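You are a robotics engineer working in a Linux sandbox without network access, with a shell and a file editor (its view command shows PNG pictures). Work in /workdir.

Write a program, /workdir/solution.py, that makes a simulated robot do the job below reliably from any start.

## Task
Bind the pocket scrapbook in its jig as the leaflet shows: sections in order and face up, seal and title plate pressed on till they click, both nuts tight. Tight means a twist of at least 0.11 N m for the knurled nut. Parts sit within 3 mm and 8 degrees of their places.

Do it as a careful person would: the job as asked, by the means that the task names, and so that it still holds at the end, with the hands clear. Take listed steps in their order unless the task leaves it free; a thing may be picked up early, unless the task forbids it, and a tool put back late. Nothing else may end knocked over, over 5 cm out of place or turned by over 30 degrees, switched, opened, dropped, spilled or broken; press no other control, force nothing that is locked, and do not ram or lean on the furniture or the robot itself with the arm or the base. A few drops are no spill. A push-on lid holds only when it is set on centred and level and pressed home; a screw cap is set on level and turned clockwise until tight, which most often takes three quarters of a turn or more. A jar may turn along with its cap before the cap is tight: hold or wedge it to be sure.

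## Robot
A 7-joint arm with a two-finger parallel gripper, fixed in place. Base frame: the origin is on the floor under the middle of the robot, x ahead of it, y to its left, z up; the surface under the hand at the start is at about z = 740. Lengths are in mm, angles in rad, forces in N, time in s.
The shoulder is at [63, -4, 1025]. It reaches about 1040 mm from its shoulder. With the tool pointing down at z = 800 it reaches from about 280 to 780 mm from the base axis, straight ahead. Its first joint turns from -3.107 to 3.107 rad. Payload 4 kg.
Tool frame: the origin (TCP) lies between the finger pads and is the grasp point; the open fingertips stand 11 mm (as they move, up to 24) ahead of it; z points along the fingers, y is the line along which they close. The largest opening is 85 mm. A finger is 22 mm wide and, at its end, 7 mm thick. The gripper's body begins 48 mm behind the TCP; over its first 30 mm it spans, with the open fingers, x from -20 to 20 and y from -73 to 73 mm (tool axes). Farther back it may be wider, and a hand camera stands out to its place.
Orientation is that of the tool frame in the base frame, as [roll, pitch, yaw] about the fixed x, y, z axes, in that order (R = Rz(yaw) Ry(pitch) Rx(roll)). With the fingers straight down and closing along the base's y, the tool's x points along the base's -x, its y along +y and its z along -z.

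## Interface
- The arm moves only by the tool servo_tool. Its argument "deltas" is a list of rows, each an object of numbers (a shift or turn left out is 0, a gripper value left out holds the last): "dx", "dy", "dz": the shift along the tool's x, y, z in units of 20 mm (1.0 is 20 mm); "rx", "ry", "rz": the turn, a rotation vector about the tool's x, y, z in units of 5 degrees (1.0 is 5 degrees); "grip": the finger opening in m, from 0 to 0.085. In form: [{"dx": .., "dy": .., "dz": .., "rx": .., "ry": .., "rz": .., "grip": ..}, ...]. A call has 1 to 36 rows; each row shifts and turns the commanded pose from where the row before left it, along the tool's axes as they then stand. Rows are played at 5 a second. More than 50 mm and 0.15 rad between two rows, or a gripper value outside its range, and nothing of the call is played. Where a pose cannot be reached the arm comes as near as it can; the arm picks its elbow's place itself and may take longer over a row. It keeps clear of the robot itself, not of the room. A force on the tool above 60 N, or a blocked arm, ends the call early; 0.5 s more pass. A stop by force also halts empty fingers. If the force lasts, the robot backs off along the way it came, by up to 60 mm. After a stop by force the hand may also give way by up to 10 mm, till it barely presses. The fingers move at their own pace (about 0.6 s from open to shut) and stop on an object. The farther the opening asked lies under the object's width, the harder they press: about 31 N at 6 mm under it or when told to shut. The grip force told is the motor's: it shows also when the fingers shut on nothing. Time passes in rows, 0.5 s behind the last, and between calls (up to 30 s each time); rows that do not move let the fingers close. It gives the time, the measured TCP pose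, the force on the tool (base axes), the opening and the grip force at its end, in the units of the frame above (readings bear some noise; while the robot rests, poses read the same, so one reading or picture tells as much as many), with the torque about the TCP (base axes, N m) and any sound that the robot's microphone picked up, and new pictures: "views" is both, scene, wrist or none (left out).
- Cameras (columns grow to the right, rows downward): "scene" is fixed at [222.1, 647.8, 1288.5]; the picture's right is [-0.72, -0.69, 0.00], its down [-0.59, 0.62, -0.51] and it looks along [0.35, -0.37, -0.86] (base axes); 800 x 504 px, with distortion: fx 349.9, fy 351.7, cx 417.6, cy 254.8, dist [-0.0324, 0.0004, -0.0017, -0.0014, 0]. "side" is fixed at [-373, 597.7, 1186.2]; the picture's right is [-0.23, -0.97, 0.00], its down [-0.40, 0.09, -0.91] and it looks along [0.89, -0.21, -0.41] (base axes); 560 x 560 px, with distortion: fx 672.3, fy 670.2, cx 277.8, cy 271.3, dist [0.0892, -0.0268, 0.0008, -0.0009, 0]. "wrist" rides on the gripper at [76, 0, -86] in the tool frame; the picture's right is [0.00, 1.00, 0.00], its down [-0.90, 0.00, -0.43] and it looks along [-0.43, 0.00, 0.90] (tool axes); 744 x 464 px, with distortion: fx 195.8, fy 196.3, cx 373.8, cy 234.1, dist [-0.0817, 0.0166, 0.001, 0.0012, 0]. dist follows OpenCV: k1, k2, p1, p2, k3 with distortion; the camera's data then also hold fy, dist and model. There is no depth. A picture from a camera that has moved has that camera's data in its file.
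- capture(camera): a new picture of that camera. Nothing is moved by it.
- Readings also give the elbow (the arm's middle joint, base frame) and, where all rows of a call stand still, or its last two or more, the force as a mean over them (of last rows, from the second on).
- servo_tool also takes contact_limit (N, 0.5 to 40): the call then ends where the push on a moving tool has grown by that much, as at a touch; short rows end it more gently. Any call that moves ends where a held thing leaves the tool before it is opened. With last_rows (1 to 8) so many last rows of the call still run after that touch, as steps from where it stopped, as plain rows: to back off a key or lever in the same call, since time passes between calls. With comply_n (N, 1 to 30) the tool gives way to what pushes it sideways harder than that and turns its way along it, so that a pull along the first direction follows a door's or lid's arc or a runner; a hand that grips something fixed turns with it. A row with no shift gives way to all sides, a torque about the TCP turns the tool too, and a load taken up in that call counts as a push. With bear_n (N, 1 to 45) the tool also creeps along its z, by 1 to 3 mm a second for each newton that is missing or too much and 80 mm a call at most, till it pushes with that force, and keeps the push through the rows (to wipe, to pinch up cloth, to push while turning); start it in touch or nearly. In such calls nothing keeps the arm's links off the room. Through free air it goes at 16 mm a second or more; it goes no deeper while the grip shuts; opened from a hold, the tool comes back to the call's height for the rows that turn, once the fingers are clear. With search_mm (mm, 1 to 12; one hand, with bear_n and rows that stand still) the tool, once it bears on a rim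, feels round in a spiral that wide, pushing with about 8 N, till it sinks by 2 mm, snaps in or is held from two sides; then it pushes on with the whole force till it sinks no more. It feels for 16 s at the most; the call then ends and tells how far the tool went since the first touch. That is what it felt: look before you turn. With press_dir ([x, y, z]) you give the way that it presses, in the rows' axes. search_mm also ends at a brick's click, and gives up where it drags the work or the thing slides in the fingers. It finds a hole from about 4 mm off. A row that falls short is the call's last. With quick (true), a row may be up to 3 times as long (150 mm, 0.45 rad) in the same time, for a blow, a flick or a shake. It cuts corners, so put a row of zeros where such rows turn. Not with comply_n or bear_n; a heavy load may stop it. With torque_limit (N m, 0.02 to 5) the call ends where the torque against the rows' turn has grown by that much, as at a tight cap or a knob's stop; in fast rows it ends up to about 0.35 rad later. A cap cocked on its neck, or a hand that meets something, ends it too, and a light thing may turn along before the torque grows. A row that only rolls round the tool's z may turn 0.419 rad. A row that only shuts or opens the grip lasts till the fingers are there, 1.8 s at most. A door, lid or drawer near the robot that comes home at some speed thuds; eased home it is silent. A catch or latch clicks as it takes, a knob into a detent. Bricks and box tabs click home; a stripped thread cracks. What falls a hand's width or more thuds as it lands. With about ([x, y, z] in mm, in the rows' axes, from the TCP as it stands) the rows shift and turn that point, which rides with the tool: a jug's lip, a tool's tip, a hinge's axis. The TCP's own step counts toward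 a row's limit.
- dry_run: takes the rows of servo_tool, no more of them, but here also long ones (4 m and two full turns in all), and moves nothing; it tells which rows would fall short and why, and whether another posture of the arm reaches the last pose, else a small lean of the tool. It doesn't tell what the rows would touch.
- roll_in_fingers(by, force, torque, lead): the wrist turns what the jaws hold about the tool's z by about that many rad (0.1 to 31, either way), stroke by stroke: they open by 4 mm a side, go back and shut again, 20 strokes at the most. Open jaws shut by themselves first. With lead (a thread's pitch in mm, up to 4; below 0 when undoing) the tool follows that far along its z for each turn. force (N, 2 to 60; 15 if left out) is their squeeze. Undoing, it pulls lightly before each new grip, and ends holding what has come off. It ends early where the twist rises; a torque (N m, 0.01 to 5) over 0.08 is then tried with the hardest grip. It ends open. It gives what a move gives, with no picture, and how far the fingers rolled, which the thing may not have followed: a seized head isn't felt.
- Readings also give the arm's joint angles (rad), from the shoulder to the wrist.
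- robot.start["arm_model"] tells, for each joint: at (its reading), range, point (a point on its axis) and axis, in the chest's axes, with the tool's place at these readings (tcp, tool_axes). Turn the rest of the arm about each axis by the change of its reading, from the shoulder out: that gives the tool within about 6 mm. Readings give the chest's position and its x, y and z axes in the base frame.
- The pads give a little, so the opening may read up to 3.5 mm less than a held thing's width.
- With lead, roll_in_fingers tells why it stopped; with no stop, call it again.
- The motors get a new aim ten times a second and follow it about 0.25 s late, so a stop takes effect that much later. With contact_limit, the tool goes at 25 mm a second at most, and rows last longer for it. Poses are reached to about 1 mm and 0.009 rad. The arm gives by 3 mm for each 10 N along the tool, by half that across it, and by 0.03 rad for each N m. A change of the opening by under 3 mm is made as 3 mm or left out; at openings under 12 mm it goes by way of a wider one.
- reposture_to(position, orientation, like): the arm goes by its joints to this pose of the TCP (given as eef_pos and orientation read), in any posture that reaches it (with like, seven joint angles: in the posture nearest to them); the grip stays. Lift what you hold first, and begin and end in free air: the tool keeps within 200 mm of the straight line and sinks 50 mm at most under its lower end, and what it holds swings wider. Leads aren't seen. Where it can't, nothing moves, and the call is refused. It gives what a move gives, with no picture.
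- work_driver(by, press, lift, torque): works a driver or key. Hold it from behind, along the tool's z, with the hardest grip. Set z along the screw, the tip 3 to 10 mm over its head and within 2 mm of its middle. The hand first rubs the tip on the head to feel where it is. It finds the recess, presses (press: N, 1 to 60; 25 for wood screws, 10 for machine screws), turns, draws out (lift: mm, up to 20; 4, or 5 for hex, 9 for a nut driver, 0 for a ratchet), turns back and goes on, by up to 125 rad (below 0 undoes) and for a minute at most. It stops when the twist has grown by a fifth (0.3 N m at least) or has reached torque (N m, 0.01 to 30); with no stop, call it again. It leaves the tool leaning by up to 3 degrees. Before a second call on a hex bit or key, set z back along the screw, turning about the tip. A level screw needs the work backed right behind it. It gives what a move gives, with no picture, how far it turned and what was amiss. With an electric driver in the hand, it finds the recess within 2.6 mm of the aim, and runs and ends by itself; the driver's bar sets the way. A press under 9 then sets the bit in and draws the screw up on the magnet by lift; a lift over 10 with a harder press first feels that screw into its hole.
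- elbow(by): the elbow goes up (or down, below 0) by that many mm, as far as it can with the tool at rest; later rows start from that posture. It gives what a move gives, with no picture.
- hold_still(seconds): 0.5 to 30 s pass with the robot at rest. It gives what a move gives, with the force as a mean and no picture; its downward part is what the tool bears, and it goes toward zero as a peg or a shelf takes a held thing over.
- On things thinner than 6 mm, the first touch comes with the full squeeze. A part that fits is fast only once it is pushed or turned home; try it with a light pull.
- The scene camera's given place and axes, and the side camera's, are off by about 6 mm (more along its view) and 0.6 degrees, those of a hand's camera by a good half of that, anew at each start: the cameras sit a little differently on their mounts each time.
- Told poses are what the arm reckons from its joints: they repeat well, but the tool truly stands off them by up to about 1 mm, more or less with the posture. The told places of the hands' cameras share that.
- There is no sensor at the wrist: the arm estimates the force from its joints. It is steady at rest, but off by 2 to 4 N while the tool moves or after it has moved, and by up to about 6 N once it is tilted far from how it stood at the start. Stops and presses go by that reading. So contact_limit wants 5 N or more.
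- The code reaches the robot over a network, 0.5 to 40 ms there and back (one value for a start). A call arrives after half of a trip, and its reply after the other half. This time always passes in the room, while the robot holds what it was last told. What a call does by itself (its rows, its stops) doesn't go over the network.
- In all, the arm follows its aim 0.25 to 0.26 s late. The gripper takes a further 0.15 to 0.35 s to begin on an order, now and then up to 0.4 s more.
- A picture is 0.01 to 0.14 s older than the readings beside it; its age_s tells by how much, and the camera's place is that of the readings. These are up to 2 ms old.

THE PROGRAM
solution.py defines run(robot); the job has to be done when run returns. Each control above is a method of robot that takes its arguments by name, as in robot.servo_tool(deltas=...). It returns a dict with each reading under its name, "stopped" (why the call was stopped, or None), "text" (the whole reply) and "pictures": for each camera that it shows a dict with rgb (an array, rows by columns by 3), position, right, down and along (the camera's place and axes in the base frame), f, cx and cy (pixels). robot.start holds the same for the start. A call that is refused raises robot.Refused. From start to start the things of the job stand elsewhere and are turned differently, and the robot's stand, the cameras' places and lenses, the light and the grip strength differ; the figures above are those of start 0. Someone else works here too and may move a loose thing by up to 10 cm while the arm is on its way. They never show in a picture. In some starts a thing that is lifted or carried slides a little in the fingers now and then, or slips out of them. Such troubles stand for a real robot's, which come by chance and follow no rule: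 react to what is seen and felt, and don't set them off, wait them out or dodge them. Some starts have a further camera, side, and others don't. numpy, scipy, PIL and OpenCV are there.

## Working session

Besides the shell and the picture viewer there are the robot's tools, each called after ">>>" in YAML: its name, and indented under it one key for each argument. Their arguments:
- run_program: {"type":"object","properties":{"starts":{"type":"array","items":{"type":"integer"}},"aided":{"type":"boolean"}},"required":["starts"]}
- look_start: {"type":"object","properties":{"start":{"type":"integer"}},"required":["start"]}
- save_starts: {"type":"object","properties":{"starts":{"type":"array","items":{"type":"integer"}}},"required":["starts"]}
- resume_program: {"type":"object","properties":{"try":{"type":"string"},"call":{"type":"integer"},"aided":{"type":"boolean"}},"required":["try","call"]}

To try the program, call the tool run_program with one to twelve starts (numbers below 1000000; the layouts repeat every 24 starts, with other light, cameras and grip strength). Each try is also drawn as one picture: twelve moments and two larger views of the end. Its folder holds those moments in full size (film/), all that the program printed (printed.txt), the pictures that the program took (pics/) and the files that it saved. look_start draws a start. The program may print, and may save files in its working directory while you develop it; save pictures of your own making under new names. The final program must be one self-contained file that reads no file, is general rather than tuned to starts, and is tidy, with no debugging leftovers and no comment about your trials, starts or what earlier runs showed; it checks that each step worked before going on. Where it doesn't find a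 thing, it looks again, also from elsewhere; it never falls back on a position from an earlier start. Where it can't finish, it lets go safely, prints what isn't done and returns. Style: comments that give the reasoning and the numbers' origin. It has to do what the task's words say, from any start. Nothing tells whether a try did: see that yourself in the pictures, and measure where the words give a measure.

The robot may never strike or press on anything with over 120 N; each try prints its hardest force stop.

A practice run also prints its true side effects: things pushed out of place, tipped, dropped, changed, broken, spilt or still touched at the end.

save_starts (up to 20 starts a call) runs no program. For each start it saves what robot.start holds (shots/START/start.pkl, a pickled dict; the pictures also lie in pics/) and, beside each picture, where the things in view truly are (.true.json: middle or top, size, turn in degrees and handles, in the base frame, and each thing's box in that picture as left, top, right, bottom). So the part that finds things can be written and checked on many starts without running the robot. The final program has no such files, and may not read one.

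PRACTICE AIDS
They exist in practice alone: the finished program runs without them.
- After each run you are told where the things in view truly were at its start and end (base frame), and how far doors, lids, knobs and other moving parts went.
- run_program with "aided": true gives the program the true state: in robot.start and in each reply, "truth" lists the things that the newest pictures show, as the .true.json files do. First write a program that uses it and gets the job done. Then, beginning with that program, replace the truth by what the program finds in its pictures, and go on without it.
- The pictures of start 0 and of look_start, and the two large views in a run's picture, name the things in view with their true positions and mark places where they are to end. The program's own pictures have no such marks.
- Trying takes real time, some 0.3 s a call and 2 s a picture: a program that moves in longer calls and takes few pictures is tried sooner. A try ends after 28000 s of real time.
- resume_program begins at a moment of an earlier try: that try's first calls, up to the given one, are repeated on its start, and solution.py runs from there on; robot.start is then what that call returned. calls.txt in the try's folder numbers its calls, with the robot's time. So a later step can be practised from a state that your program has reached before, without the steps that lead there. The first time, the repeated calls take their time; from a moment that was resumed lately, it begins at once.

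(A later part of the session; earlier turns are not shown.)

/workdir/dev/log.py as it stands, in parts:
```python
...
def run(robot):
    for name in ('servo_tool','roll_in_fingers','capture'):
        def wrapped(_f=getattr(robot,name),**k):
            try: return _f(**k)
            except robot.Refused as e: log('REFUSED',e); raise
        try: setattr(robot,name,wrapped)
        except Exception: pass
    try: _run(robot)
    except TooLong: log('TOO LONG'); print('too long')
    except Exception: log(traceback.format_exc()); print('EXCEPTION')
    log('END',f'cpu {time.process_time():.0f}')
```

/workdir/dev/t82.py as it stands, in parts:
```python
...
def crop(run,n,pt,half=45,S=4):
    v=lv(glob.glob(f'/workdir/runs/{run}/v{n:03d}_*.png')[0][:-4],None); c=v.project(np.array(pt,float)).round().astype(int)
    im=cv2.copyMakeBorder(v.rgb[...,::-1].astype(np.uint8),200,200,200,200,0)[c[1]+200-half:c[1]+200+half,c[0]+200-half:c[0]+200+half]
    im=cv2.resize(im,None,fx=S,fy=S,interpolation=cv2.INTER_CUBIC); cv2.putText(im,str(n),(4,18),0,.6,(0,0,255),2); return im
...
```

View /workdir/runs/059_start266/film.png

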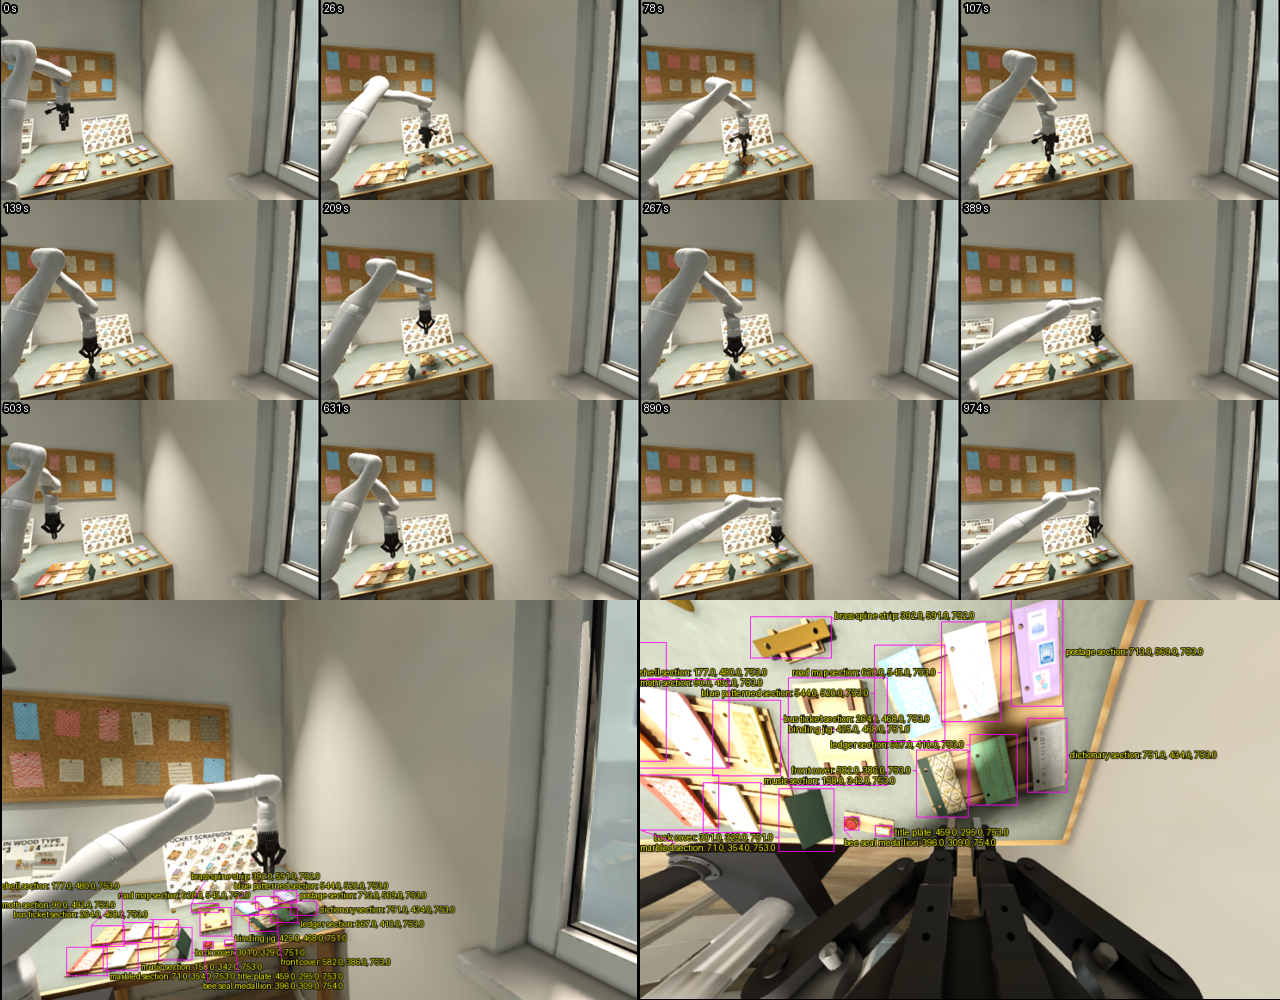

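```bash
cd /workdir; for s in 263 266 269 271; do ls runs/059_start$s/pics | wc -l; done; ls runs/059_start266/pics | head -12; cat dev/t61.py; cat dev/st.py | head -40; cat dev/log.py | head -80
```

```text
366
238
558
450
000_scene.json
000_scene.png
000_side.json
000_side.png
000_wrist.json
000_wrist.png
001_wrist.json
001_wrist.png
006_wrist.json
006_wrist.png
008_wrist.json
008_wrist.png
from t41 import *
def pick(run,n): return [f for f in views(run) if f'/v{n:03d}' in f][0]
def pics(run,ns,cols=3,scale=0.6,crop=None):
    ims=[]
    for n in ns:
        r,n=(run,n) if isinstance(n,int) else n
        im=cv2.imread(pick(r,n)+'.png')
        if crop: im=im[crop[1]:crop[3],crop[0]:crop[2]]
        im=cv2.resize(im,None,fx=scale,fy=scale,interpolation=cv2.INTER_CUBIC); cv2.putText(im,str(n),(5,18),0,0.6,(0,0,255),2); ims.append(im)
    while len(ims)%cols: ims.append(0*ims[0])
    cv2.imwrite('/workdir/view/a.png',np.vstack([np.hstack(ims[k:k+cols]) for k in range(0,len(ims),cols)]))
if __name__=='__main__':
    pics(sys.argv[1],[int(a) for a in sys.argv[2].split(',')],int(sys.argv[3]) if len(sys.argv)>3 else 3,float(sys.argv[4]) if len(sys.argv)>4 else .6,[int(a) for a in sys.argv[5].split(',')] if len(sys.argv)>5 else None)
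from t61 import *
import pickle
_PARTS={p.name:p for p in [v for v in list(globals().values()) if isinstance(v,Part)]+BOARDS+[f for q in (STRIP,PLATE,SEAL,NUT) for f in q.upset]}
G=globals()
def state(run,call=None):
    fs=sorted(glob.glob(f'/workdir/runs/{run}/state*.pkl'),key=lambda f:int(f.split('state')[-1][:-4]))
    f=[f for f in fs if call is None or int(f.split('state')[-1][:-4])<=call][-1]
    class U(pickle.Unpickler):
        def persistent_load(self,n): return G[n[2:]] if n[:2]=='C:' else None if n in('ROBOT','REPLY') else [] if n=='VIEWS' else _PARTS[n]
    return U(open(f,'rb')).load()
def PP(p,ref):
    q=ref.inverse()@p; return f"({q.p[0]:.1f},{q.p[1]:.1f},{p.p[2]:.1f} y{math.degrees(q.yaw):.1f} t{math.degrees(q.tilt):.1f})"
def overlay(job,v,z=743,half=(400,230),step=0.6,at=(0,0)):
    lay=job.stock.layout; c=(lay@Pose((*at,0))).at_height(z); rgb,_,_=v.plan(c,half,step); im=np.ascontiguousarray(rgb[::-1,:,::-1].clip(0,255).astype(np.uint8))
    def px(p): q=c.local(p); return (int(round((q[0]+half[0])/step)),int(round((half[1]-q[1])/step)))
    for pose,h in job.stock.blocks(np.zeros(3)):
        if abs(pose.p[2]-z)<1:
            pts=[px(pose((a*h[0],b*h[1],0))) for a,b in((1,1),(1,-1),(-1,-1),(-1,1))]; cv2.polylines(im,[np.array(pts)],True,(255,0,0),1)
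    return im


# ---- dev logging
import json,os,sys,time,traceback
np.set_printoptions(precision=2,suppress=True,linewidth=200)
_n=[0]; _J=[None]; _L=open('log.txt','w')
def log(*a):
    j=_J[0]; print(f"[{j.arm.reply['time_s']:.0f} c{j.arm.calls} v{_n[0]}]" if j else '',*a,file=_L,flush=True)
def save(view,tag,arm=None):
    f=f'v{_n[0]:03d}_{tag}'; _n[0]+=1
    cv2.imwrite(f+'.png',view.rgb[...,::-1].astype(np.uint8),[cv2.IMWRITE_PNG_COMPRESSION,1])
    R=view.told.R
    d=dict(position=view.told.p.tolist(),right=R[:,0].tolist(),down=R[:,1].tolist(),along=R[:,2].tolist(),f=view.focal[0],fy=view.focal[1],cx=view.middle[0],cy=view.middle[1],dist=view.dist.tolist(),opening=view.opening)
    d.update(eef=view.tool.p.tolist(),ori=Rotation.from_matrix(view.tool.R).as_euler('xyz').tolist(),mount=list(map(float,arm.mount)))
    json.dump(d,open(f+'.json','w')); view.name=f; return view
def P(p,ref=None):
    if ref is None and _J[0].book: ref=_J[0].stock.layout if _J[0].stock else _J[0].book.pose
    q=ref.inverse()@p if ref else p
    return f"({q.p[0]:.1f},{q.p[1]:.1f},{p.p[2]:.1f} y{math.degrees(q.yaw):.1f} t{math.degrees(q.tilt):.1f})"
def hook(cls,name,after=None,before=None):
    old=getattr(cls,name) if cls else globals()[name]
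    def new(*a,**k):
        if before: before(*a,**k)
        r=old(*a,**k)
        if after: after(r,*a,**k)
        return r
    if cls: setattr(cls,name,new)
    else: globals()[name]=new
Arm.calls=-1
def _read(r,self,reply):
    self.calls+=1
    if self.stopped and 'as much as was asked' not in self.stopped: log('STOP',self.stopped[:110],P(self.pose),reply['force'],self.opening)
    if 'heard' in reply.get('text',''): log('HEARD',[l for l in reply['text'].splitlines() if 'heard' in l],reply['force'])
hook(Arm,'read',_read)
def _look(r,self):
    self.calls+=1; f=sys._getframe(2)
    while f.f_code.co_name in('look_from','look_closely','new'): f=f.f_back
    save(r,f.f_code.co_name,self)
hook(Arm,'look',_look)
def _init(r,self,robot): _J[0]=self
hook(Job,'__init__',_init)
hook(Job,'calibrate',lambda r,self,*a:log('cal',r,self.book.pose.p,round(math.degrees(self.book.pose.yaw),2),self.arm.mount*[1,1,1,57.3,57.3,57.3]))
CAP=[70]; _n0=[0]
class TooLong(BaseException): pass
import pickle
_PARTS={p.name:p for p in [v for v in list(globals().values()) if isinstance(v,Part)]+BOARDS+[f for q in (STRIP,PLATE,SEAL,NUT) for f in q.upset]}
class _Pk(pickle.Pickler):
    def persistent_id(self,o): return 'C:'+o.__name__ if isinstance(o,type) and globals().get(o.__name__) is o else o.name if isinstance(o,Part) else 'ROBOT' if o is _J[0].arm.robot else 'REPLY' if o is _J[0].arm.reply else 'VIEWS' if o is _J[0].book_views else None
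def _dump(job):
    with open(f'state{job.arm.calls}.pkl','wb') as f: _Pk(f).dump(job)
def _load(path,robot):
    class U(pickle.Unpickler):
        def persistent_load(self,n): return globals()[n[2:]] if n[:2]=='C:' else robot if n=='ROBOT' else robot.start if n=='REPLY' else [] if n=='VIEWS' else _PARTS[n]
    return U(open(path,'rb')).load()
def _at(self,step,*a):
    try: _dump(self)
    except Exception as e: log('nodump',e)
    _n0[0]=_n[0]; log('==',step.__name__,*[getattr(x,'name',x) for x in a],f'cpu {time.process_time():.0f}')
def _loud(f):
    @functools.wraps(f)
    def g(*a,**k):
        try: return f(*a,**k)
        except (Setback,_J[0].arm.robot.Refused): raise
        except Exception: log('EXCEPTION',traceback.format_exc()); print('EXCEPTION caught'); raise
    return g
_att=Job.attempt
Job.attempt=lambda self,step,*a:_att(self,_loud(step),*a)
Job.recover=_loud(Job.recover)
hook(Job,'attempt',before=_at)
def _cap(self):
    if _n[0]-_n0[0]>CAP[0]: _n0[0]=_n[0]; raise TooLong()
hook(Arm,'look',before=_cap)
def _ci(r,self,part):
    t,g=r; log(' grasp',part.name,P(t.pose),'side',round(math.degrees(g.side)),'lean',np.degrees(stance(g.tool)[1][:2]).round(),'roll',round(math.degrees(stance(g.over(t.pose))[0])),'cover',round(g.cover,1),'open',g.opening,'at',g.over(Pose((0,0,0)))((0,0,fingertip(g.width)))[:2].round(),'doubt',round(t.doubt(part),1))
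hook(Job,'close_in',_ci)
_D=open('data.jsonl','w')
def rec(kind,view,part,pose,**k):
    print(json.dumps(dict(kind=kind,view=view.name,part=part.name,p=pose.p.tolist(),R=pose.R.tolist(),table=_J[0].stock.table.tolist(),**k)),file=_D,flush=True)
def _me(r,part,views,guess):
    log('  locate q',round(r.quality,2),P(r.pose),'from',P(guess))
```

```bash
cd /workdir/dev; cat > pp.py <<'E'
import sys,glob,cv2,numpy as np,os
run=sys.argv[1]; a,b=[int(x) for x in sys.argv[2].split('-')[:2]] if '-' in sys.argv[2] else (0,0)
fs=sorted(glob.glob(f'/workdir/runs/{run}/pics/*_wrist.png'),key=lambda f:int(os.path.basename(f).split('_')[0]))
num=lambda f:int(os.path.basename(f).split('_')[0])
fs=[f for f in fs if (a<=num(f)<=b if '-' in sys.argv[2] else str(num(f)) in sys.argv[2].split(','))]
cols=int(sys.argv[3]); sc=float(sys.argv[4]); crop=[int(x) for x in sys.argv[5].split(',')] if len(sys.argv)>5 else None
ims=[]
for f in fs:
    im=cv2.imread(f)
    if crop: im=im[crop[1]:crop[3],crop[0]:crop[2]]
    im=cv2.resize(im,None,fx=sc,fy=sc,interpolation=cv2.INTER_CUBIC); cv2.putText(im,str(num(f)),(5,18),0,0.6,(0,0,255),2); ims.append(im)
while len(ims)%cols: ims.append(0*ims[0])
cv2.imwrite('/workdir/view/a.png',np.vstack([np.hstack(ims[k:k+cols]) for k in range(0,len(ims),cols)])); print([num(f) for f in fs])
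E
python pp.py 059_start266 18-80 4 0.8 140,40,620,380; sed -n 18,80p ../runs/059_start266/calls.txt | tr '\n' ';' | sed 's/servo_tool/S/g;s/capture/C/g'
```

```text
[19, 23, 26, 29, 31, 34, 36, 42, 46, 50, 60, 62, 66, 69, 72, 75, 78]
18 35.8 s C;19 37.2 s S;20 40.7 s S;21 40.7 s C;22 41.9 s S;23 41.9 s C;24 45.6 s S;25 45.6 s C;26 57.1 s S;27 57.1 s C;28 58.9 s S;29 58.9 s C;30 60.0 s S;31 61.1 s S;32 63.6 s S;33 64.8 s S;34 64.8 s C;35 66.2 s S;36 72.7 s S;37 72.7 s C;38 74.5 s elbow;39 78.0 s S;40 78.0 s C;41 79.5 s S;42 87.0 s S;43 88.9 s S;44 90.0 s S;45 91.2 s S;46 92.3 s S;47 95.0 s S;48 95.0 s C;49 96.1 s S;50 96.1 s C;51 97.6 s elbow;52 99.8 s S;53 99.8 s C;54 107.2 s S;55 107.2 s C;56 113.2 s S;57 113.2 s C;58 121.9 s S;59 121.9 s C;60 130.2 s S;61 130.2 s C;62 139.0 s S;63 139.0 s C;64 147.3 s S;65 147.3 s C;66 158.9 s S;67 158.9 s C;68 171.8 s S;69 171.8 s C;70 182.8 s S;71 182.8 s C;72 196.9 s S;73 197.0 s C;74 208.9 s S;75 208.9 s C;76 221.7 s S;77 221.7 s C;78 236.8 s S;79 236.8 s C;80 250.2 s S;
```

View /workdir/view/a.png

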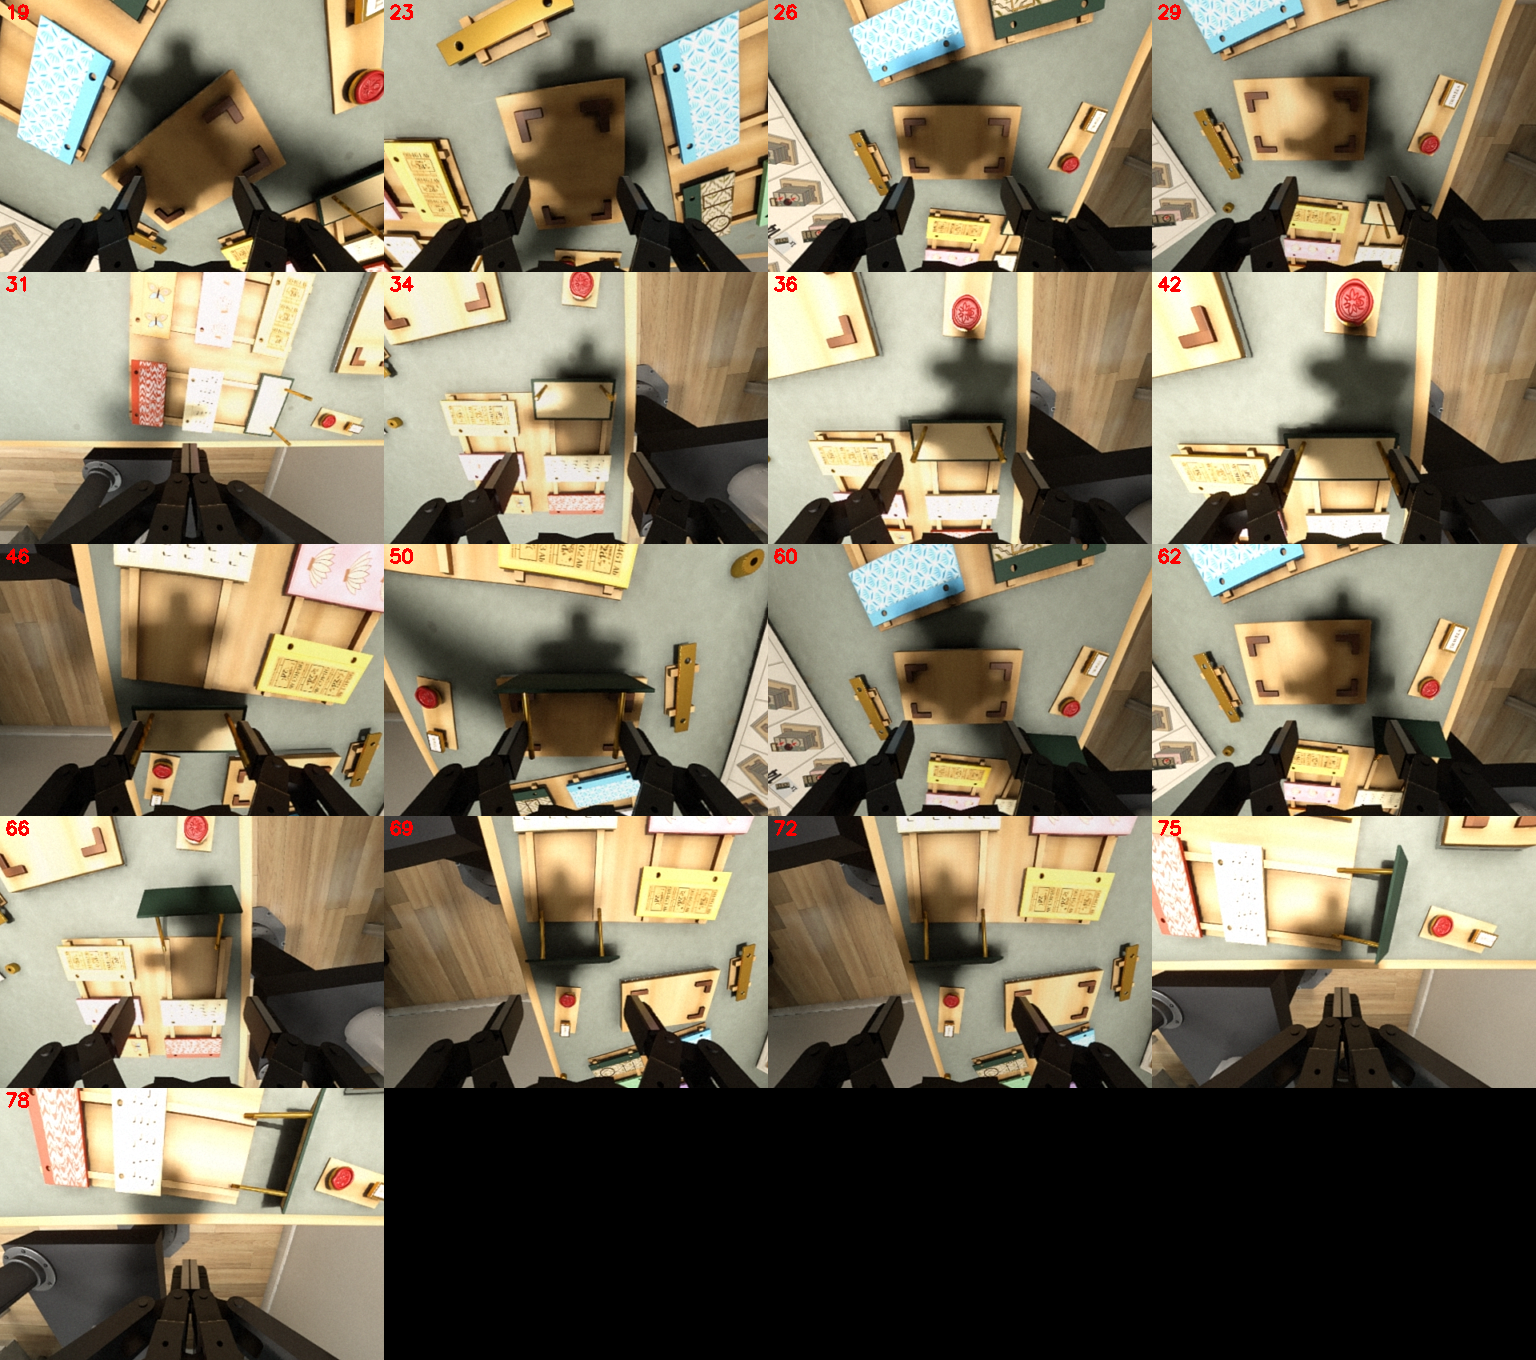

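```bash
cd /workdir; cp solution.py /tmp/final_059.py; bash dev/build.sh dev/log.py; cat runs/059_start266/pics/046_wrist.json | head -c 900; sed -n '/^class BackCover/,/^class [A-Z]/p' src/30_parts.py; sed -n '/^class Seal/,/^class [A-Z]/p' src/30_parts.py; sed -n '/^class Emblem/,/^class [A-Z]/p' src/30_parts.py; cat dev/t41.py | head -30
```

```text
2693 solution.py
{"position": [225.9, 344.8, 900.6], "right": [0.0038, 1.0, 0.0029], "down": [0.9133, -0.0046, 0.4073], "along": [0.4073, 0.0011, -0.9133], "f": 195.8, "cx": 373.8, "cy": 234.1, "fy": 196.3, "dist": [-0.0817, 0.0166, 0.001, 0.0012, 0], "model": "radial", "age_s": 0.03}class BackCover(Part):
    """It is taken by both posts: they stand clear of whatever the cover lies on or against."""

    name = "back cover"
    half, thick = (28.0, 54.0), 3.0
    paper = rectangle((24, 50), sign=-1)  # pale, inside a dark border
    border = rectangle((27.9, 53.8), sign=1, weight=0.5)
    flat = paper + border
    flips = (0.0, math.pi)
    sides = (0.0, math.pi)
    grip_at, width, slack, tips = (POSTS[0, 0], 0.0), 74.8, 5.1, 28.0
    stands = POST_HEIGHT - thick
    rolls = either_way(2)
    most_pitch = 30.0  # the posts keep the fingers well clear of the jig

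    def board(self, eye):
        return self.paper + self.border.silhouette(eye, self.thick)

    def shape(self, eye):
        return self.board(eye) + posts_shape(eye, 2, 55)

    def likeness(self, view, pose):
        border, paper = (view.colours(pose, rectangle(half)).mean(-1) for half in ((26, 52), (20, 46)))
        return ramp(np.percentile(border, 70) / np.median(paper), 0.8, 0.6)

    def slips(self, side, pads):
        """Either round post may also slide along its pad by itself."""
        return super().slips(side, pads) + [swing(post, angle * UP) for post in POSTS for angle in SWINGS]

    def match(self, views, guess):
        # A tilt swings the posts far out of place, so the board alone gives it first.
        guess = Fit(views, self.board, guess, ASKEW, (7, 5, 3, 2)).pose
        return best(self.fit(views, guess.spun(flip), LYING, (8, 5, 3, 2, 1.5)) for flip in self.flips)


class Strip(Part):
class Seal(Emblem):
    name, place = "seal", (9.5, -24.0)
    half, thick, width = (14.0, 14.0), 7.0, 28.0
    # The wax's radius every 10 degrees, with the bee upright. Its lobes tell how the seal is turned.
    radii = (13.4, 13.3, 13.1, 12.9, 12.8, 12.8, 12.8, 12.7, 12.6, 12.5, 12.5, 12.7, 13.0, 13.2, 13.1, 12.8, 12.3, 12.0,
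             12.0, 12.7, 13.6, 13.6, 12.9, 12.7, 12.7, 12.8, 12.8, 12.9, 12.9, 12.8, 12.5, 12.2, 12.0, 12.2, 12.6, 13.0)
    # From afar, blur takes half a millimetre off it.
    wax = polygon([(r - 0.5) * heading(k * math.pi / 18) for k, r in enumerate(radii)], z=-1.5, trim=0, sign=1)
    flat = circle((0, 0, 0), 12.2)
    yaws = (0.0,)
    least = 0.42  # little else is so red

    def shape(self, eye):
        return self.wax.silhouette(eye, 1.0)

    def match(self, views, guess):
        return best(self.fit(views, guess.spun(angle), FLAT, NEARBY) for angle in 2 * half_turn(15))

    def nearest(self, pose, other):
        """From afar the lobes are too faint to correct the turn that was known."""
        return Pose.level(pose.p, other.yaw)

    def locate(self, views, guess):
        fit = super().locate(views, self.match(views[:1], guess).pose)
        fit.pose = self.nearest(fit.pose, guess)
        return fit

    def close_up(self, view, guess):
        """Its pose from a picture that is taken 60 mm over it and shows the lobes, to about 2 degrees."""
        angles, reaches = 2 * half_turn(1), np.arange(9.5, 15, 0.05)
        ways, pose = np.array([heading(angle) for angle in angles]), guess
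        for _ in range(4):
            colours = view.sample(view.project(pose(ways[:, None] * reaches[:, None] - 1.5 * UP)))[0] + 2
            share = np.clip(colours @ (0, 1.25, -0.25) / colours[..., 0], 0.35, 0.85)  # as in tint, for a brighter frame
            share = cv2.GaussianBlur(share, (0, 0), sigmaX=4, sigmaY=1)
            found = reaches[np.gradient(share, axis=1).argmax(1)]
            pose = pose @ Pose(2 * found @ ways / len(ways))
        lobes = np.interp(angles, angles[::5], self.radii - np.mean(self.radii), period=2 * math.pi)
        misfits = [np.minimum(np.abs(np.roll(lobes, k) + np.median(found) - found), 0.5).mean() for k in range(len(angles))]
        # A turn far from the guess has to fit clearly better.
        return pose.spun(angles[np.argmin(misfits + 0.03 * (np.abs(wrap(angles)) > 0.3))])

    def likeness(self, view, pose):
        red, green, _ = view.colours(pose, circle((0, 0, 0), 9, 4)).T
        return ramp(np.percentile((red - green) / (red + 30), 20), 0.15, 0.35)

    def tint(self, view):
        """Red shows dark and all else pale. Brass in shade is nearly as red as the wax, but has less blue in it."""
        share = (view.rgb @ (0, 1.5, -0.5) + 2) / (view.rgb[..., 0] + 2)
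        return view.recoloured(np.repeat(20 + 600 * np.clip(share[..., None] - 0.3, 0, 0.3), 3, -1))


class Nut(Part):
class Emblem(Part):
    """What is pressed into a frame on the front cover. The jaws close along the spine, clear of the posts."""

    step = 0.9
    rests = ((RAILS, 6.0), (RACK_FLOOR, 1.5), (TABLE, 2.0))  # their stands are as high as the rails
    sides = (0.0, math.pi)
    slack = 5.0
    tips = 0.5  # the fingers land on the frame, which stands 1.5 mm proud, when the emblem has just entered it
    most_pitch = 0.0


class Plate(Emblem):
from t40 import *
import re
def views(run):
    return sorted(f[:-4] for f in glob.glob(f'/workdir/runs/{run}/v*.png'))
def steps(run):
    out=[]
    for l in open(f'/workdir/runs/{run}/log.txt'):
        m=re.match(r'\[(\d+) c(\d+) v(\d+)\] == (\w+) (.*?) ?cpu',l)
        if m: out.append((int(m[3]),m[4],m[5]))
    return out
def calpose(run):
    for l in open(f'/workdir/runs/{run}/log.txt'):
        m=re.search(r'cal True \[(.*?)\] (\S+) \[(.*)\]',l)
        if m: return Pose.level([float(x) for x in m[1].split()],math.radians(float(m[2]))),m[3]
if __name__=='__main__':
  for s in map(int,sys.argv[1:]):
    run=f'023_start{s}'; lay,mt=calpose(run); print(run,lay.p,mt); t=tr(s%24); j=[v for k,v in t.items() if 'jig' in k][0]
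    print('true jig',lay.local(tpose(j).p),j['yaw']-math.degrees(lay.yaw))
    st=steps(run); vs=views(run); names={b.name:b for b in BOARDS}
    book=Book(lay); book.layers=[BACK]; g=lay
    for (v0,kind,name),(v1,_,_) in zip(st,st[1:]):
        if name not in names: continue
        seg=vs[v0:v1]; gate=[f for f in seg if 'approach' in f]; vb=[f for f in seg if 'view_book' in f][-2:]
        def ff(fs,blank=False):
            V=[lv(f,None) for f in fs]
            f=book.fit(V,g); q=lay.inverse()@f.pose
            return f'{q.p[0]:5.1f},{q.p[1]:5.1f},{q.p[2]:5.1f} {math.degrees(q.yaw):5.1f} s{f.support:.2f}',f.pose
        a=ff(gate[-1:])[0]; book.layers.append(names[name]); b,p=ff(vb)
        print(f'{name[:6]:6s} gate {a} | top {ff(vb[:1])[0]} | side {ff(vb[1:])[0]} | both {b}')
        g=Pose.level(at_height(p.p,JIG_TOP),p.yaw)
```

>>> run_program:
  starts: [263,266,269,271]

```text
start 263: the program ran to its end; ended at 1338 s after 774 calls; force stops 0; side effects: pressed on the robot itself with the arm or base; picture: runs/060_start263/film.png
truly, at the start (base frame, mm): binding jig middle [350.0, 527.0, 751.0], turned -45.0 degrees; back cover middle [145.0, 513.0, 781.0], turned 54.0 degrees; road map section middle [564.0, 375.0, 753.0], turned -53.0 degrees; marbled section middle [51.0, 665.0, 753.0], turned -50.0 degrees; ledger section middle [455.0, 288.0, 753.0], turned -49.0 degrees; bus ticket section middle [270.0, 616.0, 753.0], turned -52.0 degrees; postage section middle [619.0, 306.0, 753.0], turned -53.0 degrees; music section middle [106.0, 597.0, 753.0], turned -50.0 degrees; blue patterned section middle [509.0, 444.0, 753.0], turned -49.0 degrees; moth section middle [160.0, 753.0, 753.0], turned -52.0 degrees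; dictionary section middle [509.0, 219.0, 753.0], turned -53.0 degrees; shell section middle [215.0, 684.0, 753.0], turned -50.0 degrees; front cover middle [400.0, 357.0, 753.0], turned -51.0 degrees; brass spine strip middle [435.0, 627.0, 752.0], turned 34.0 degrees; bee seal medallion middle [231.0, 410.0, 754.0], turned -49.0 degrees; title plate middle [273.0, 362.0, 753.0], turned -49.0 degrees
truly, at the end (base frame, mm): binding jig middle [350.0, 527.0, 751.0], turned -45.0 degrees; back cover middle [350.0, 527.0, 789.0], turned -45.0 degrees; road map section middle [349.0, 527.0, 763.0], turned -45.0 degrees; marbled section middle [350.0, 527.0, 768.0], turned -45.0 degrees; ledger section middle [349.0, 527.0, 772.0], turned -45.0 degrees; bus ticket section middle [349.0, 527.0, 777.0], turned -45.0 degrees; postage section middle [350.0, 527.0, 781.0], turned -45.0 degrees; music section middle [350.0, 527.0, 785.0], turned -45.0 degrees; blue patterned section middle [350.0, 527.0, 790.0], turned -45.0 degrees; moth section middle [349.0, 526.0, 794.0], turned -45.0 degrees; dictionary section middle [349.0, 527.0, 799.0], turned -45.0 degrees; shell section middle [349.0, 527.0, 803.0], turned -45.0 degrees; front cover middle [349.0, 526.0, 808.0], turned -45.0 degrees; brass spine strip middle [336.0, 540.0, 810.0], turned -45.0 degrees; bee seal medallion middle [339.0, 503.0, 812.0], turned -45.0 degrees; title plate middle [372.0, 537.0, 811.0], turned -45.0 degrees
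The scrapbook is bound.

start 266: the program ran to its end; ended at 1252 s after 688 calls; force stops 2, the hardest at 60 N; side effects: none; picture: runs/060_start266/film.png
truly, at the start (base frame, mm): binding jig middle [425.0, 470.0, 751.0], turned 0.0 degrees; back cover middle [272.0, 334.0, 783.0], turned 172.0 degrees; road map section middle [628.0, 545.0, 753.0], turned 14.0 degrees; marbled section middle [71.0, 354.0, 753.0], turned -7.0 degrees; ledger section middle [667.0, 410.0, 753.0], turned 18.0 degrees; bus ticket section middle [264.0, 468.0, 753.0], turned -9.0 degrees; postage section middle [713.0, 569.0, 753.0], turned 14.0 degrees; music section middle [158.0, 342.0, 753.0], turned -7.0 degrees; blue patterned section middle [544.0, 520.0, 753.0], turned 18.0 degrees; moth section middle [90.0, 492.0, 753.0], turned -9.0 degrees; dictionary section middle [751.0, 434.0, 753.0], turned 14.0 degrees; shell section middle [177.0, 480.0, 753.0], turned -7.0 degrees; front cover middle [582.0, 386.0, 753.0], turned 16.0 degrees; brass spine strip middle [392.0, 591.0, 752.0], turned 102.0 degrees; bee seal medallion middle [396.0, 309.0, 754.0], turned -13.0 degrees; title plate middle [459.0, 295.0, 753.0], turned -13.0 degrees
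truly, at the end (base frame, mm): binding jig middle [425.0, 470.0, 751.0], turned 0.0 degrees; back cover middle [425.0, 470.0, 789.0], turned 1.0 degrees; road map section middle [425.0, 470.0, 763.0], turned 0.0 degrees; marbled section middle [426.0, 470.0, 768.0], turned 1.0 degrees; ledger section middle [425.0, 470.0, 772.0], turned 1.0 degrees; bus ticket section middle [425.0, 470.0, 777.0], turned 0.0 degrees; postage section middle [425.0, 470.0, 781.0], turned 0.0 degrees; music section middle [425.0, 470.0, 785.0], turned 1.0 degrees; blue patterned section middle [425.0, 470.0, 790.0], turned 0.0 degrees; moth section middle [425.0, 470.0, 794.0], turned 0.0 degrees; dictionary section middle [425.0, 470.0, 799.0], turned 0.0 degrees; shell section middle [425.0, 470.0, 803.0], turned 1.0 degrees; front cover middle [425.0, 470.0, 808.0], turned 1.0 degrees; brass spine strip middle [406.0, 470.0, 810.0], turned -179.0 degrees; bee seal medallion middle [434.0, 446.0, 812.0], turned 0.0 degrees; title plate middle [434.0, 494.0, 811.0], turned 0.0 degrees
The scrapbook is bound.

start 269: the program ran to its end; ended at 1403 s after 844 calls; force stops 1, the hardest at 60 N; side effects: none; picture: runs/060_start269/film.png
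truly, at the start (base frame, mm): binding jig middle [387.0, 446.0, 751.0], turned 2.0 degrees; back cover middle [390.0, 611.0, 784.0], turned -89.0 degrees; road map section middle [621.0, 478.0, 753.0], turned -6.0 degrees; marbled section middle [30.0, 371.0, 753.0], turned 5.0 degrees; ledger section middle [612.0, 338.0, 753.0], turned -2.0 degrees; bus ticket section middle [197.0, 522.0, 753.0], turned 3.0 degrees; postage section middle [709.0, 472.0, 753.0], turned -6.0 degrees; music section middle [118.0, 377.0, 753.0], turned 5.0 degrees; blue patterned section middle [533.0, 484.0, 753.0], turned -2.0 degrees; moth section middle [21.0, 511.0, 753.0], turned 3.0 degrees; dictionary section middle [699.0, 332.0, 753.0], turned -6.0 degrees; shell section middle [109.0, 516.0, 753.0], turned 5.0 degrees; front cover middle [524.0, 344.0, 753.0], turned -4.0 degrees; brass spine strip middle [450.0, 619.0, 752.0], turned 88.0 degrees; bee seal medallion middle [318.0, 285.0, 754.0], turned -2.0 degrees; title plate middle [382.0, 283.0, 753.0], turned -2.0 degrees
truly, at the end (base frame, mm): binding jig middle [336.0, 462.0, 751.0], turned 6.0 degrees; back cover middle [336.0, 462.0, 789.0], turned 5.0 degrees; road map section middle [336.0, 462.0, 763.0], turned 5.0 degrees; marbled section middle [336.0, 462.0, 768.0], turned 5.0 degrees; ledger section middle [336.0, 462.0, 772.0], turned 5.0 degrees; bus ticket section middle [336.0, 461.0, 777.0], turned 5.0 degrees; postage section middle [336.0, 461.0, 781.0], turned 4.0 degrees; music section middle [335.0, 461.0, 785.0], turned 5.0 degrees; blue patterned section middle [336.0, 461.0, 790.0], turned 5.0 degrees; moth section middle [336.0, 462.0, 794.0], turned 4.0 degrees; dictionary section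 middle [335.0, 461.0, 799.0], turned 5.0 degrees; shell section middle [336.0, 462.0, 803.0], turned 6.0 degrees; front cover middle [335.0, 462.0, 808.0], turned 6.0 degrees; brass spine strip middle [317.0, 460.0, 810.0], turned -175.0 degrees; bee seal medallion middle [347.0, 439.0, 812.0], turned 5.0 degrees; title plate middle [342.0, 487.0, 811.0], turned 4.0 degrees
The scrapbook is bound.

start 271: the program ran to its end; ended at 1205 s after 673 calls; force stops 0; side effects: none; picture: runs/060_start271/film.png
truly, at the start (base frame, mm): binding jig middle [361.0, 525.0, 751.0], turned 6.0 degrees; back cover middle [-43.0, 523.0, 774.0], turned 102.0 degrees; road map section middle [604.0, 518.0, 753.0], turned 1.0 degrees; marbled section middle [37.0, 395.0, 753.0], turned -3.0 degrees; ledger section middle [612.0, 379.0, 753.0], turned 5.0 degrees; bus ticket section middle [223.0, 522.0, 753.0], turned -5.0 degrees; postage section middle [691.0, 523.0, 753.0], turned 1.0 degrees; music section middle [125.0, 389.0, 753.0], turned -3.0 degrees; blue patterned section middle [516.0, 513.0, 753.0], turned 5.0 degrees; moth section middle [47.0, 535.0, 753.0], turned -5.0 degrees; dictionary section middle [699.0, 384.0, 753.0], turned 1.0 degrees; shell section middle [135.0, 528.0, 753.0], turned -3.0 degrees; front cover middle [524.0, 374.0, 753.0], turned 3.0 degrees; brass spine strip middle [377.0, 655.0, 752.0], turned 94.0 degrees; bee seal medallion middle [358.0, 350.0, 754.0], turned 9.0 degrees; title plate middle [421.0, 361.0, 753.0], turned 9.0 degrees
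truly, at the end (base frame, mm): binding jig middle [361.0, 525.0, 751.0], turned 6.0 degrees; back cover middle [361.0, 525.0, 789.0], turned 6.0 degrees; road map section middle [361.0, 524.0, 763.0], turned 6.0 degrees; marbled section middle [361.0, 524.0, 768.0], turned 5.0 degrees; ledger section middle [361.0, 524.0, 772.0], turned 5.0 degrees; bus ticket section middle [361.0, 525.0, 777.0], turned 5.0 degrees; postage section middle [361.0, 525.0, 781.0], turned 6.0 degrees; music section middle [362.0, 524.0, 785.0], turned 6.0 degrees; blue patterned section middle [361.0, 524.0, 790.0], turned 6.0 degrees; moth section middle [361.0, 525.0, 794.0], turned 6.0 degrees; dictionary section middle [361.0, 525.0, 799.0], turned 6.0 degrees; shell section middle [361.0, 524.0, 803.0], turned 5.0 degrees; front cover middle [362.0, 525.0, 808.0], turned 5.0 degrees; brass spine strip middle [342.0, 522.0, 810.0], turned -175.0 degrees; bee seal medallion middle [373.0, 502.0, 812.0], turned 4.0 degrees; title plate middle [368.0, 549.0, 811.0], turned 5.0 degrees
The scrapbook is bound.
```

```bash
cd /workdir; grep -nE "STOP|SETBACK|straighten|elbow|==|DRAG|SET|recover|lean \[[^]]*[1-9][0-9]" runs/060_start263/log.txt | cut -c1-200 | head -90
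```

```text
1:[0 c0 v0] == find_jig cpu 1
2:[4 c2 v1] STOP the arm was blocked (upper arm on the robot's body); the commanded pose is now the measured one (334.7,9.0,1002.9 y-160.9 t3.8) [0.3, 1.9, -0.2] 85.2
3:[4 c2 v1]   straighten swivel 0.48
4:[4 c2 v1]   elbow 0.48
5:[19 c8 v2]   elbow 0.55
6:[36 c17 v6]   elbow 0.94
7:[42 c21 v7]   elbow 0.44
9:[48 c24 v8] == lay_back_cover cpu 6
10:[48 c24 v8]   elbow 0.43
12:[54 c30 v10]   elbow 0.41
14:[60 c33 v11]   elbow 0.63
15:[70 c35 v11]   elbow 0.37
22:[87 c48 v15]   elbow 0.67
26:[99 c58 v18] == new cpu 14
27:[99 c58 v18]   elbow 0.46
28:[104 c61 v19]   elbow 0.45
29:[109 c64 v20]   elbow 0.46
30:[116 c67 v21]   elbow 0.47
31:[124 c72 v23]   elbow 0.43
32:[131 c77 v25]   elbow 0.39
33:[138 c82 v27]   elbow 0.42
34:[145 c87 v29]   elbow 0.41
35:[149 c90 v30]   elbow 0.38
36:[153 c93 v31]   elbow 0.41
37:[157 c96 v32]   elbow 0.55
39:[168 c103 v34]   elbow 0.43
40:[174 c106 v35]   elbow 0.5
41:[178 c109 v36]   elbow 0.41
43:[182 c112 v37]   elbow 0.54
44:[193 c120 v39]   elbow 0.56
45:[198 c123 v40]   elbow 0.39
46:[202 c126 v41]   elbow 0.51
60:[209 c132 v42] == thread road map section cpu 31
61:[209 c132 v42]   elbow 0.38
63:[216 c137 v44]   elbow 0.47
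68:[228 c148 v47]   elbow 0.47
70:[231 c151 v48]   elbow 0.4
77:[246 c161 v50]   elbow 0.42
79:[251 c166 v52] == thread marbled section cpu 33
81:[251 c166 v52]   elbow 0.42
86:[263 c177 v55]   elbow 0.51
88:[267 c180 v56]   elbow 0.46
95:[284 c189 v58]   elbow 0.42
97:[288 c194 v60] == thread ledger section cpu 34
99:[288 c194 v60]   elbow 0.45
104:[301 c205 v63]   elbow 0.36
112:[319 c217 v66]   elbow 0.42
114:[323 c222 v68] == thread bus ticket section cpu 36
116:[323 c222 v68]   elbow 0.41
122:[335 c234 v72]   elbow 0.48
130:[350 c246 v76] == thread postage section cpu 38
132:[350 c246 v76]   elbow 0.46
137:[363 c257 v79]   elbow 0.47
139:[367 c260 v80]   elbow 0.39
147:[384 c273 v84] == thread music section cpu 40
149:[384 c273 v84]   elbow 0.46
154:[396 c284 v87]   elbow 0.46
156:[399 c287 v88]   elbow 0.44
164:[419 c302 v92] == thread blue patterned section cpu 41
166:[419 c302 v92]   elbow 0.41
172:[433 c315 v96]   elbow 0.48
180:[454 c331 v100] == thread moth section cpu 43
182:[454 c331 v100]   elbow 0.44
183:[457 c333 v100]   elbow 0.52
185:[463 c339 v102]  grasp moth section (-294.5,24.7,755.6 y-7.1 t0.0) side 90 lean [-0. 10.] roll -46 cover 10.3 open 68 at [ -0. -10.] doubt 13.8
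188:[468 c344 v103]   elbow 0.57
190:[478 c351 v103]  SET ASIDE at (-309.3,-114.0,755.4 y-6.3 t0.0)
195:[489 c362 v106]   elbow 0.55
197:[493 c365 v107]   elbow 0.45
205:[511 c378 v111] == thread dictionary section cpu 46
207:[511 c378 v111]   elbow 0.45
212:[524 c389 v114]   elbow 0.4
214:[528 c392 v115]   elbow 0.38
222:[544 c404 v119] == thread shell section cpu 47
224:[544 c404 v119]   elbow 0.41
230:[557 c417 v123]   elbow 0.52
238:[572 c429 v127] == thread front cover cpu 49
240:[572 c429 v127]   elbow 0.45
246:[586 c442 v131]   elbow 0.35
254:[606 c458 v135] == press_on title plate cpu 50
256:[610 c462 v137]   elbow 0.41
273:[646 c489 v142] == press_on seal cpu 52
275:[649 c494 v144]   elbow 0.45
287:[677 c518 v149]   elbow 0.45
289:[683 c521 v150]   elbow 0.6
290:[686 c523 v150]   elbow 0.36
296:[695 c529 v150] == thread brass strip cpu 53
298:[699 c534 v152]   elbow 0.44
300:[702 c537 v153]   elbow 0.46
303:[714 c544 v155]  grasp brass strip (-11.5,131.3,754.0 y78.5 t0.0) side 90 lean [-0. 10.] roll 64 cover 8.9 open 25 at [0. 2.] doubt 1.3
```

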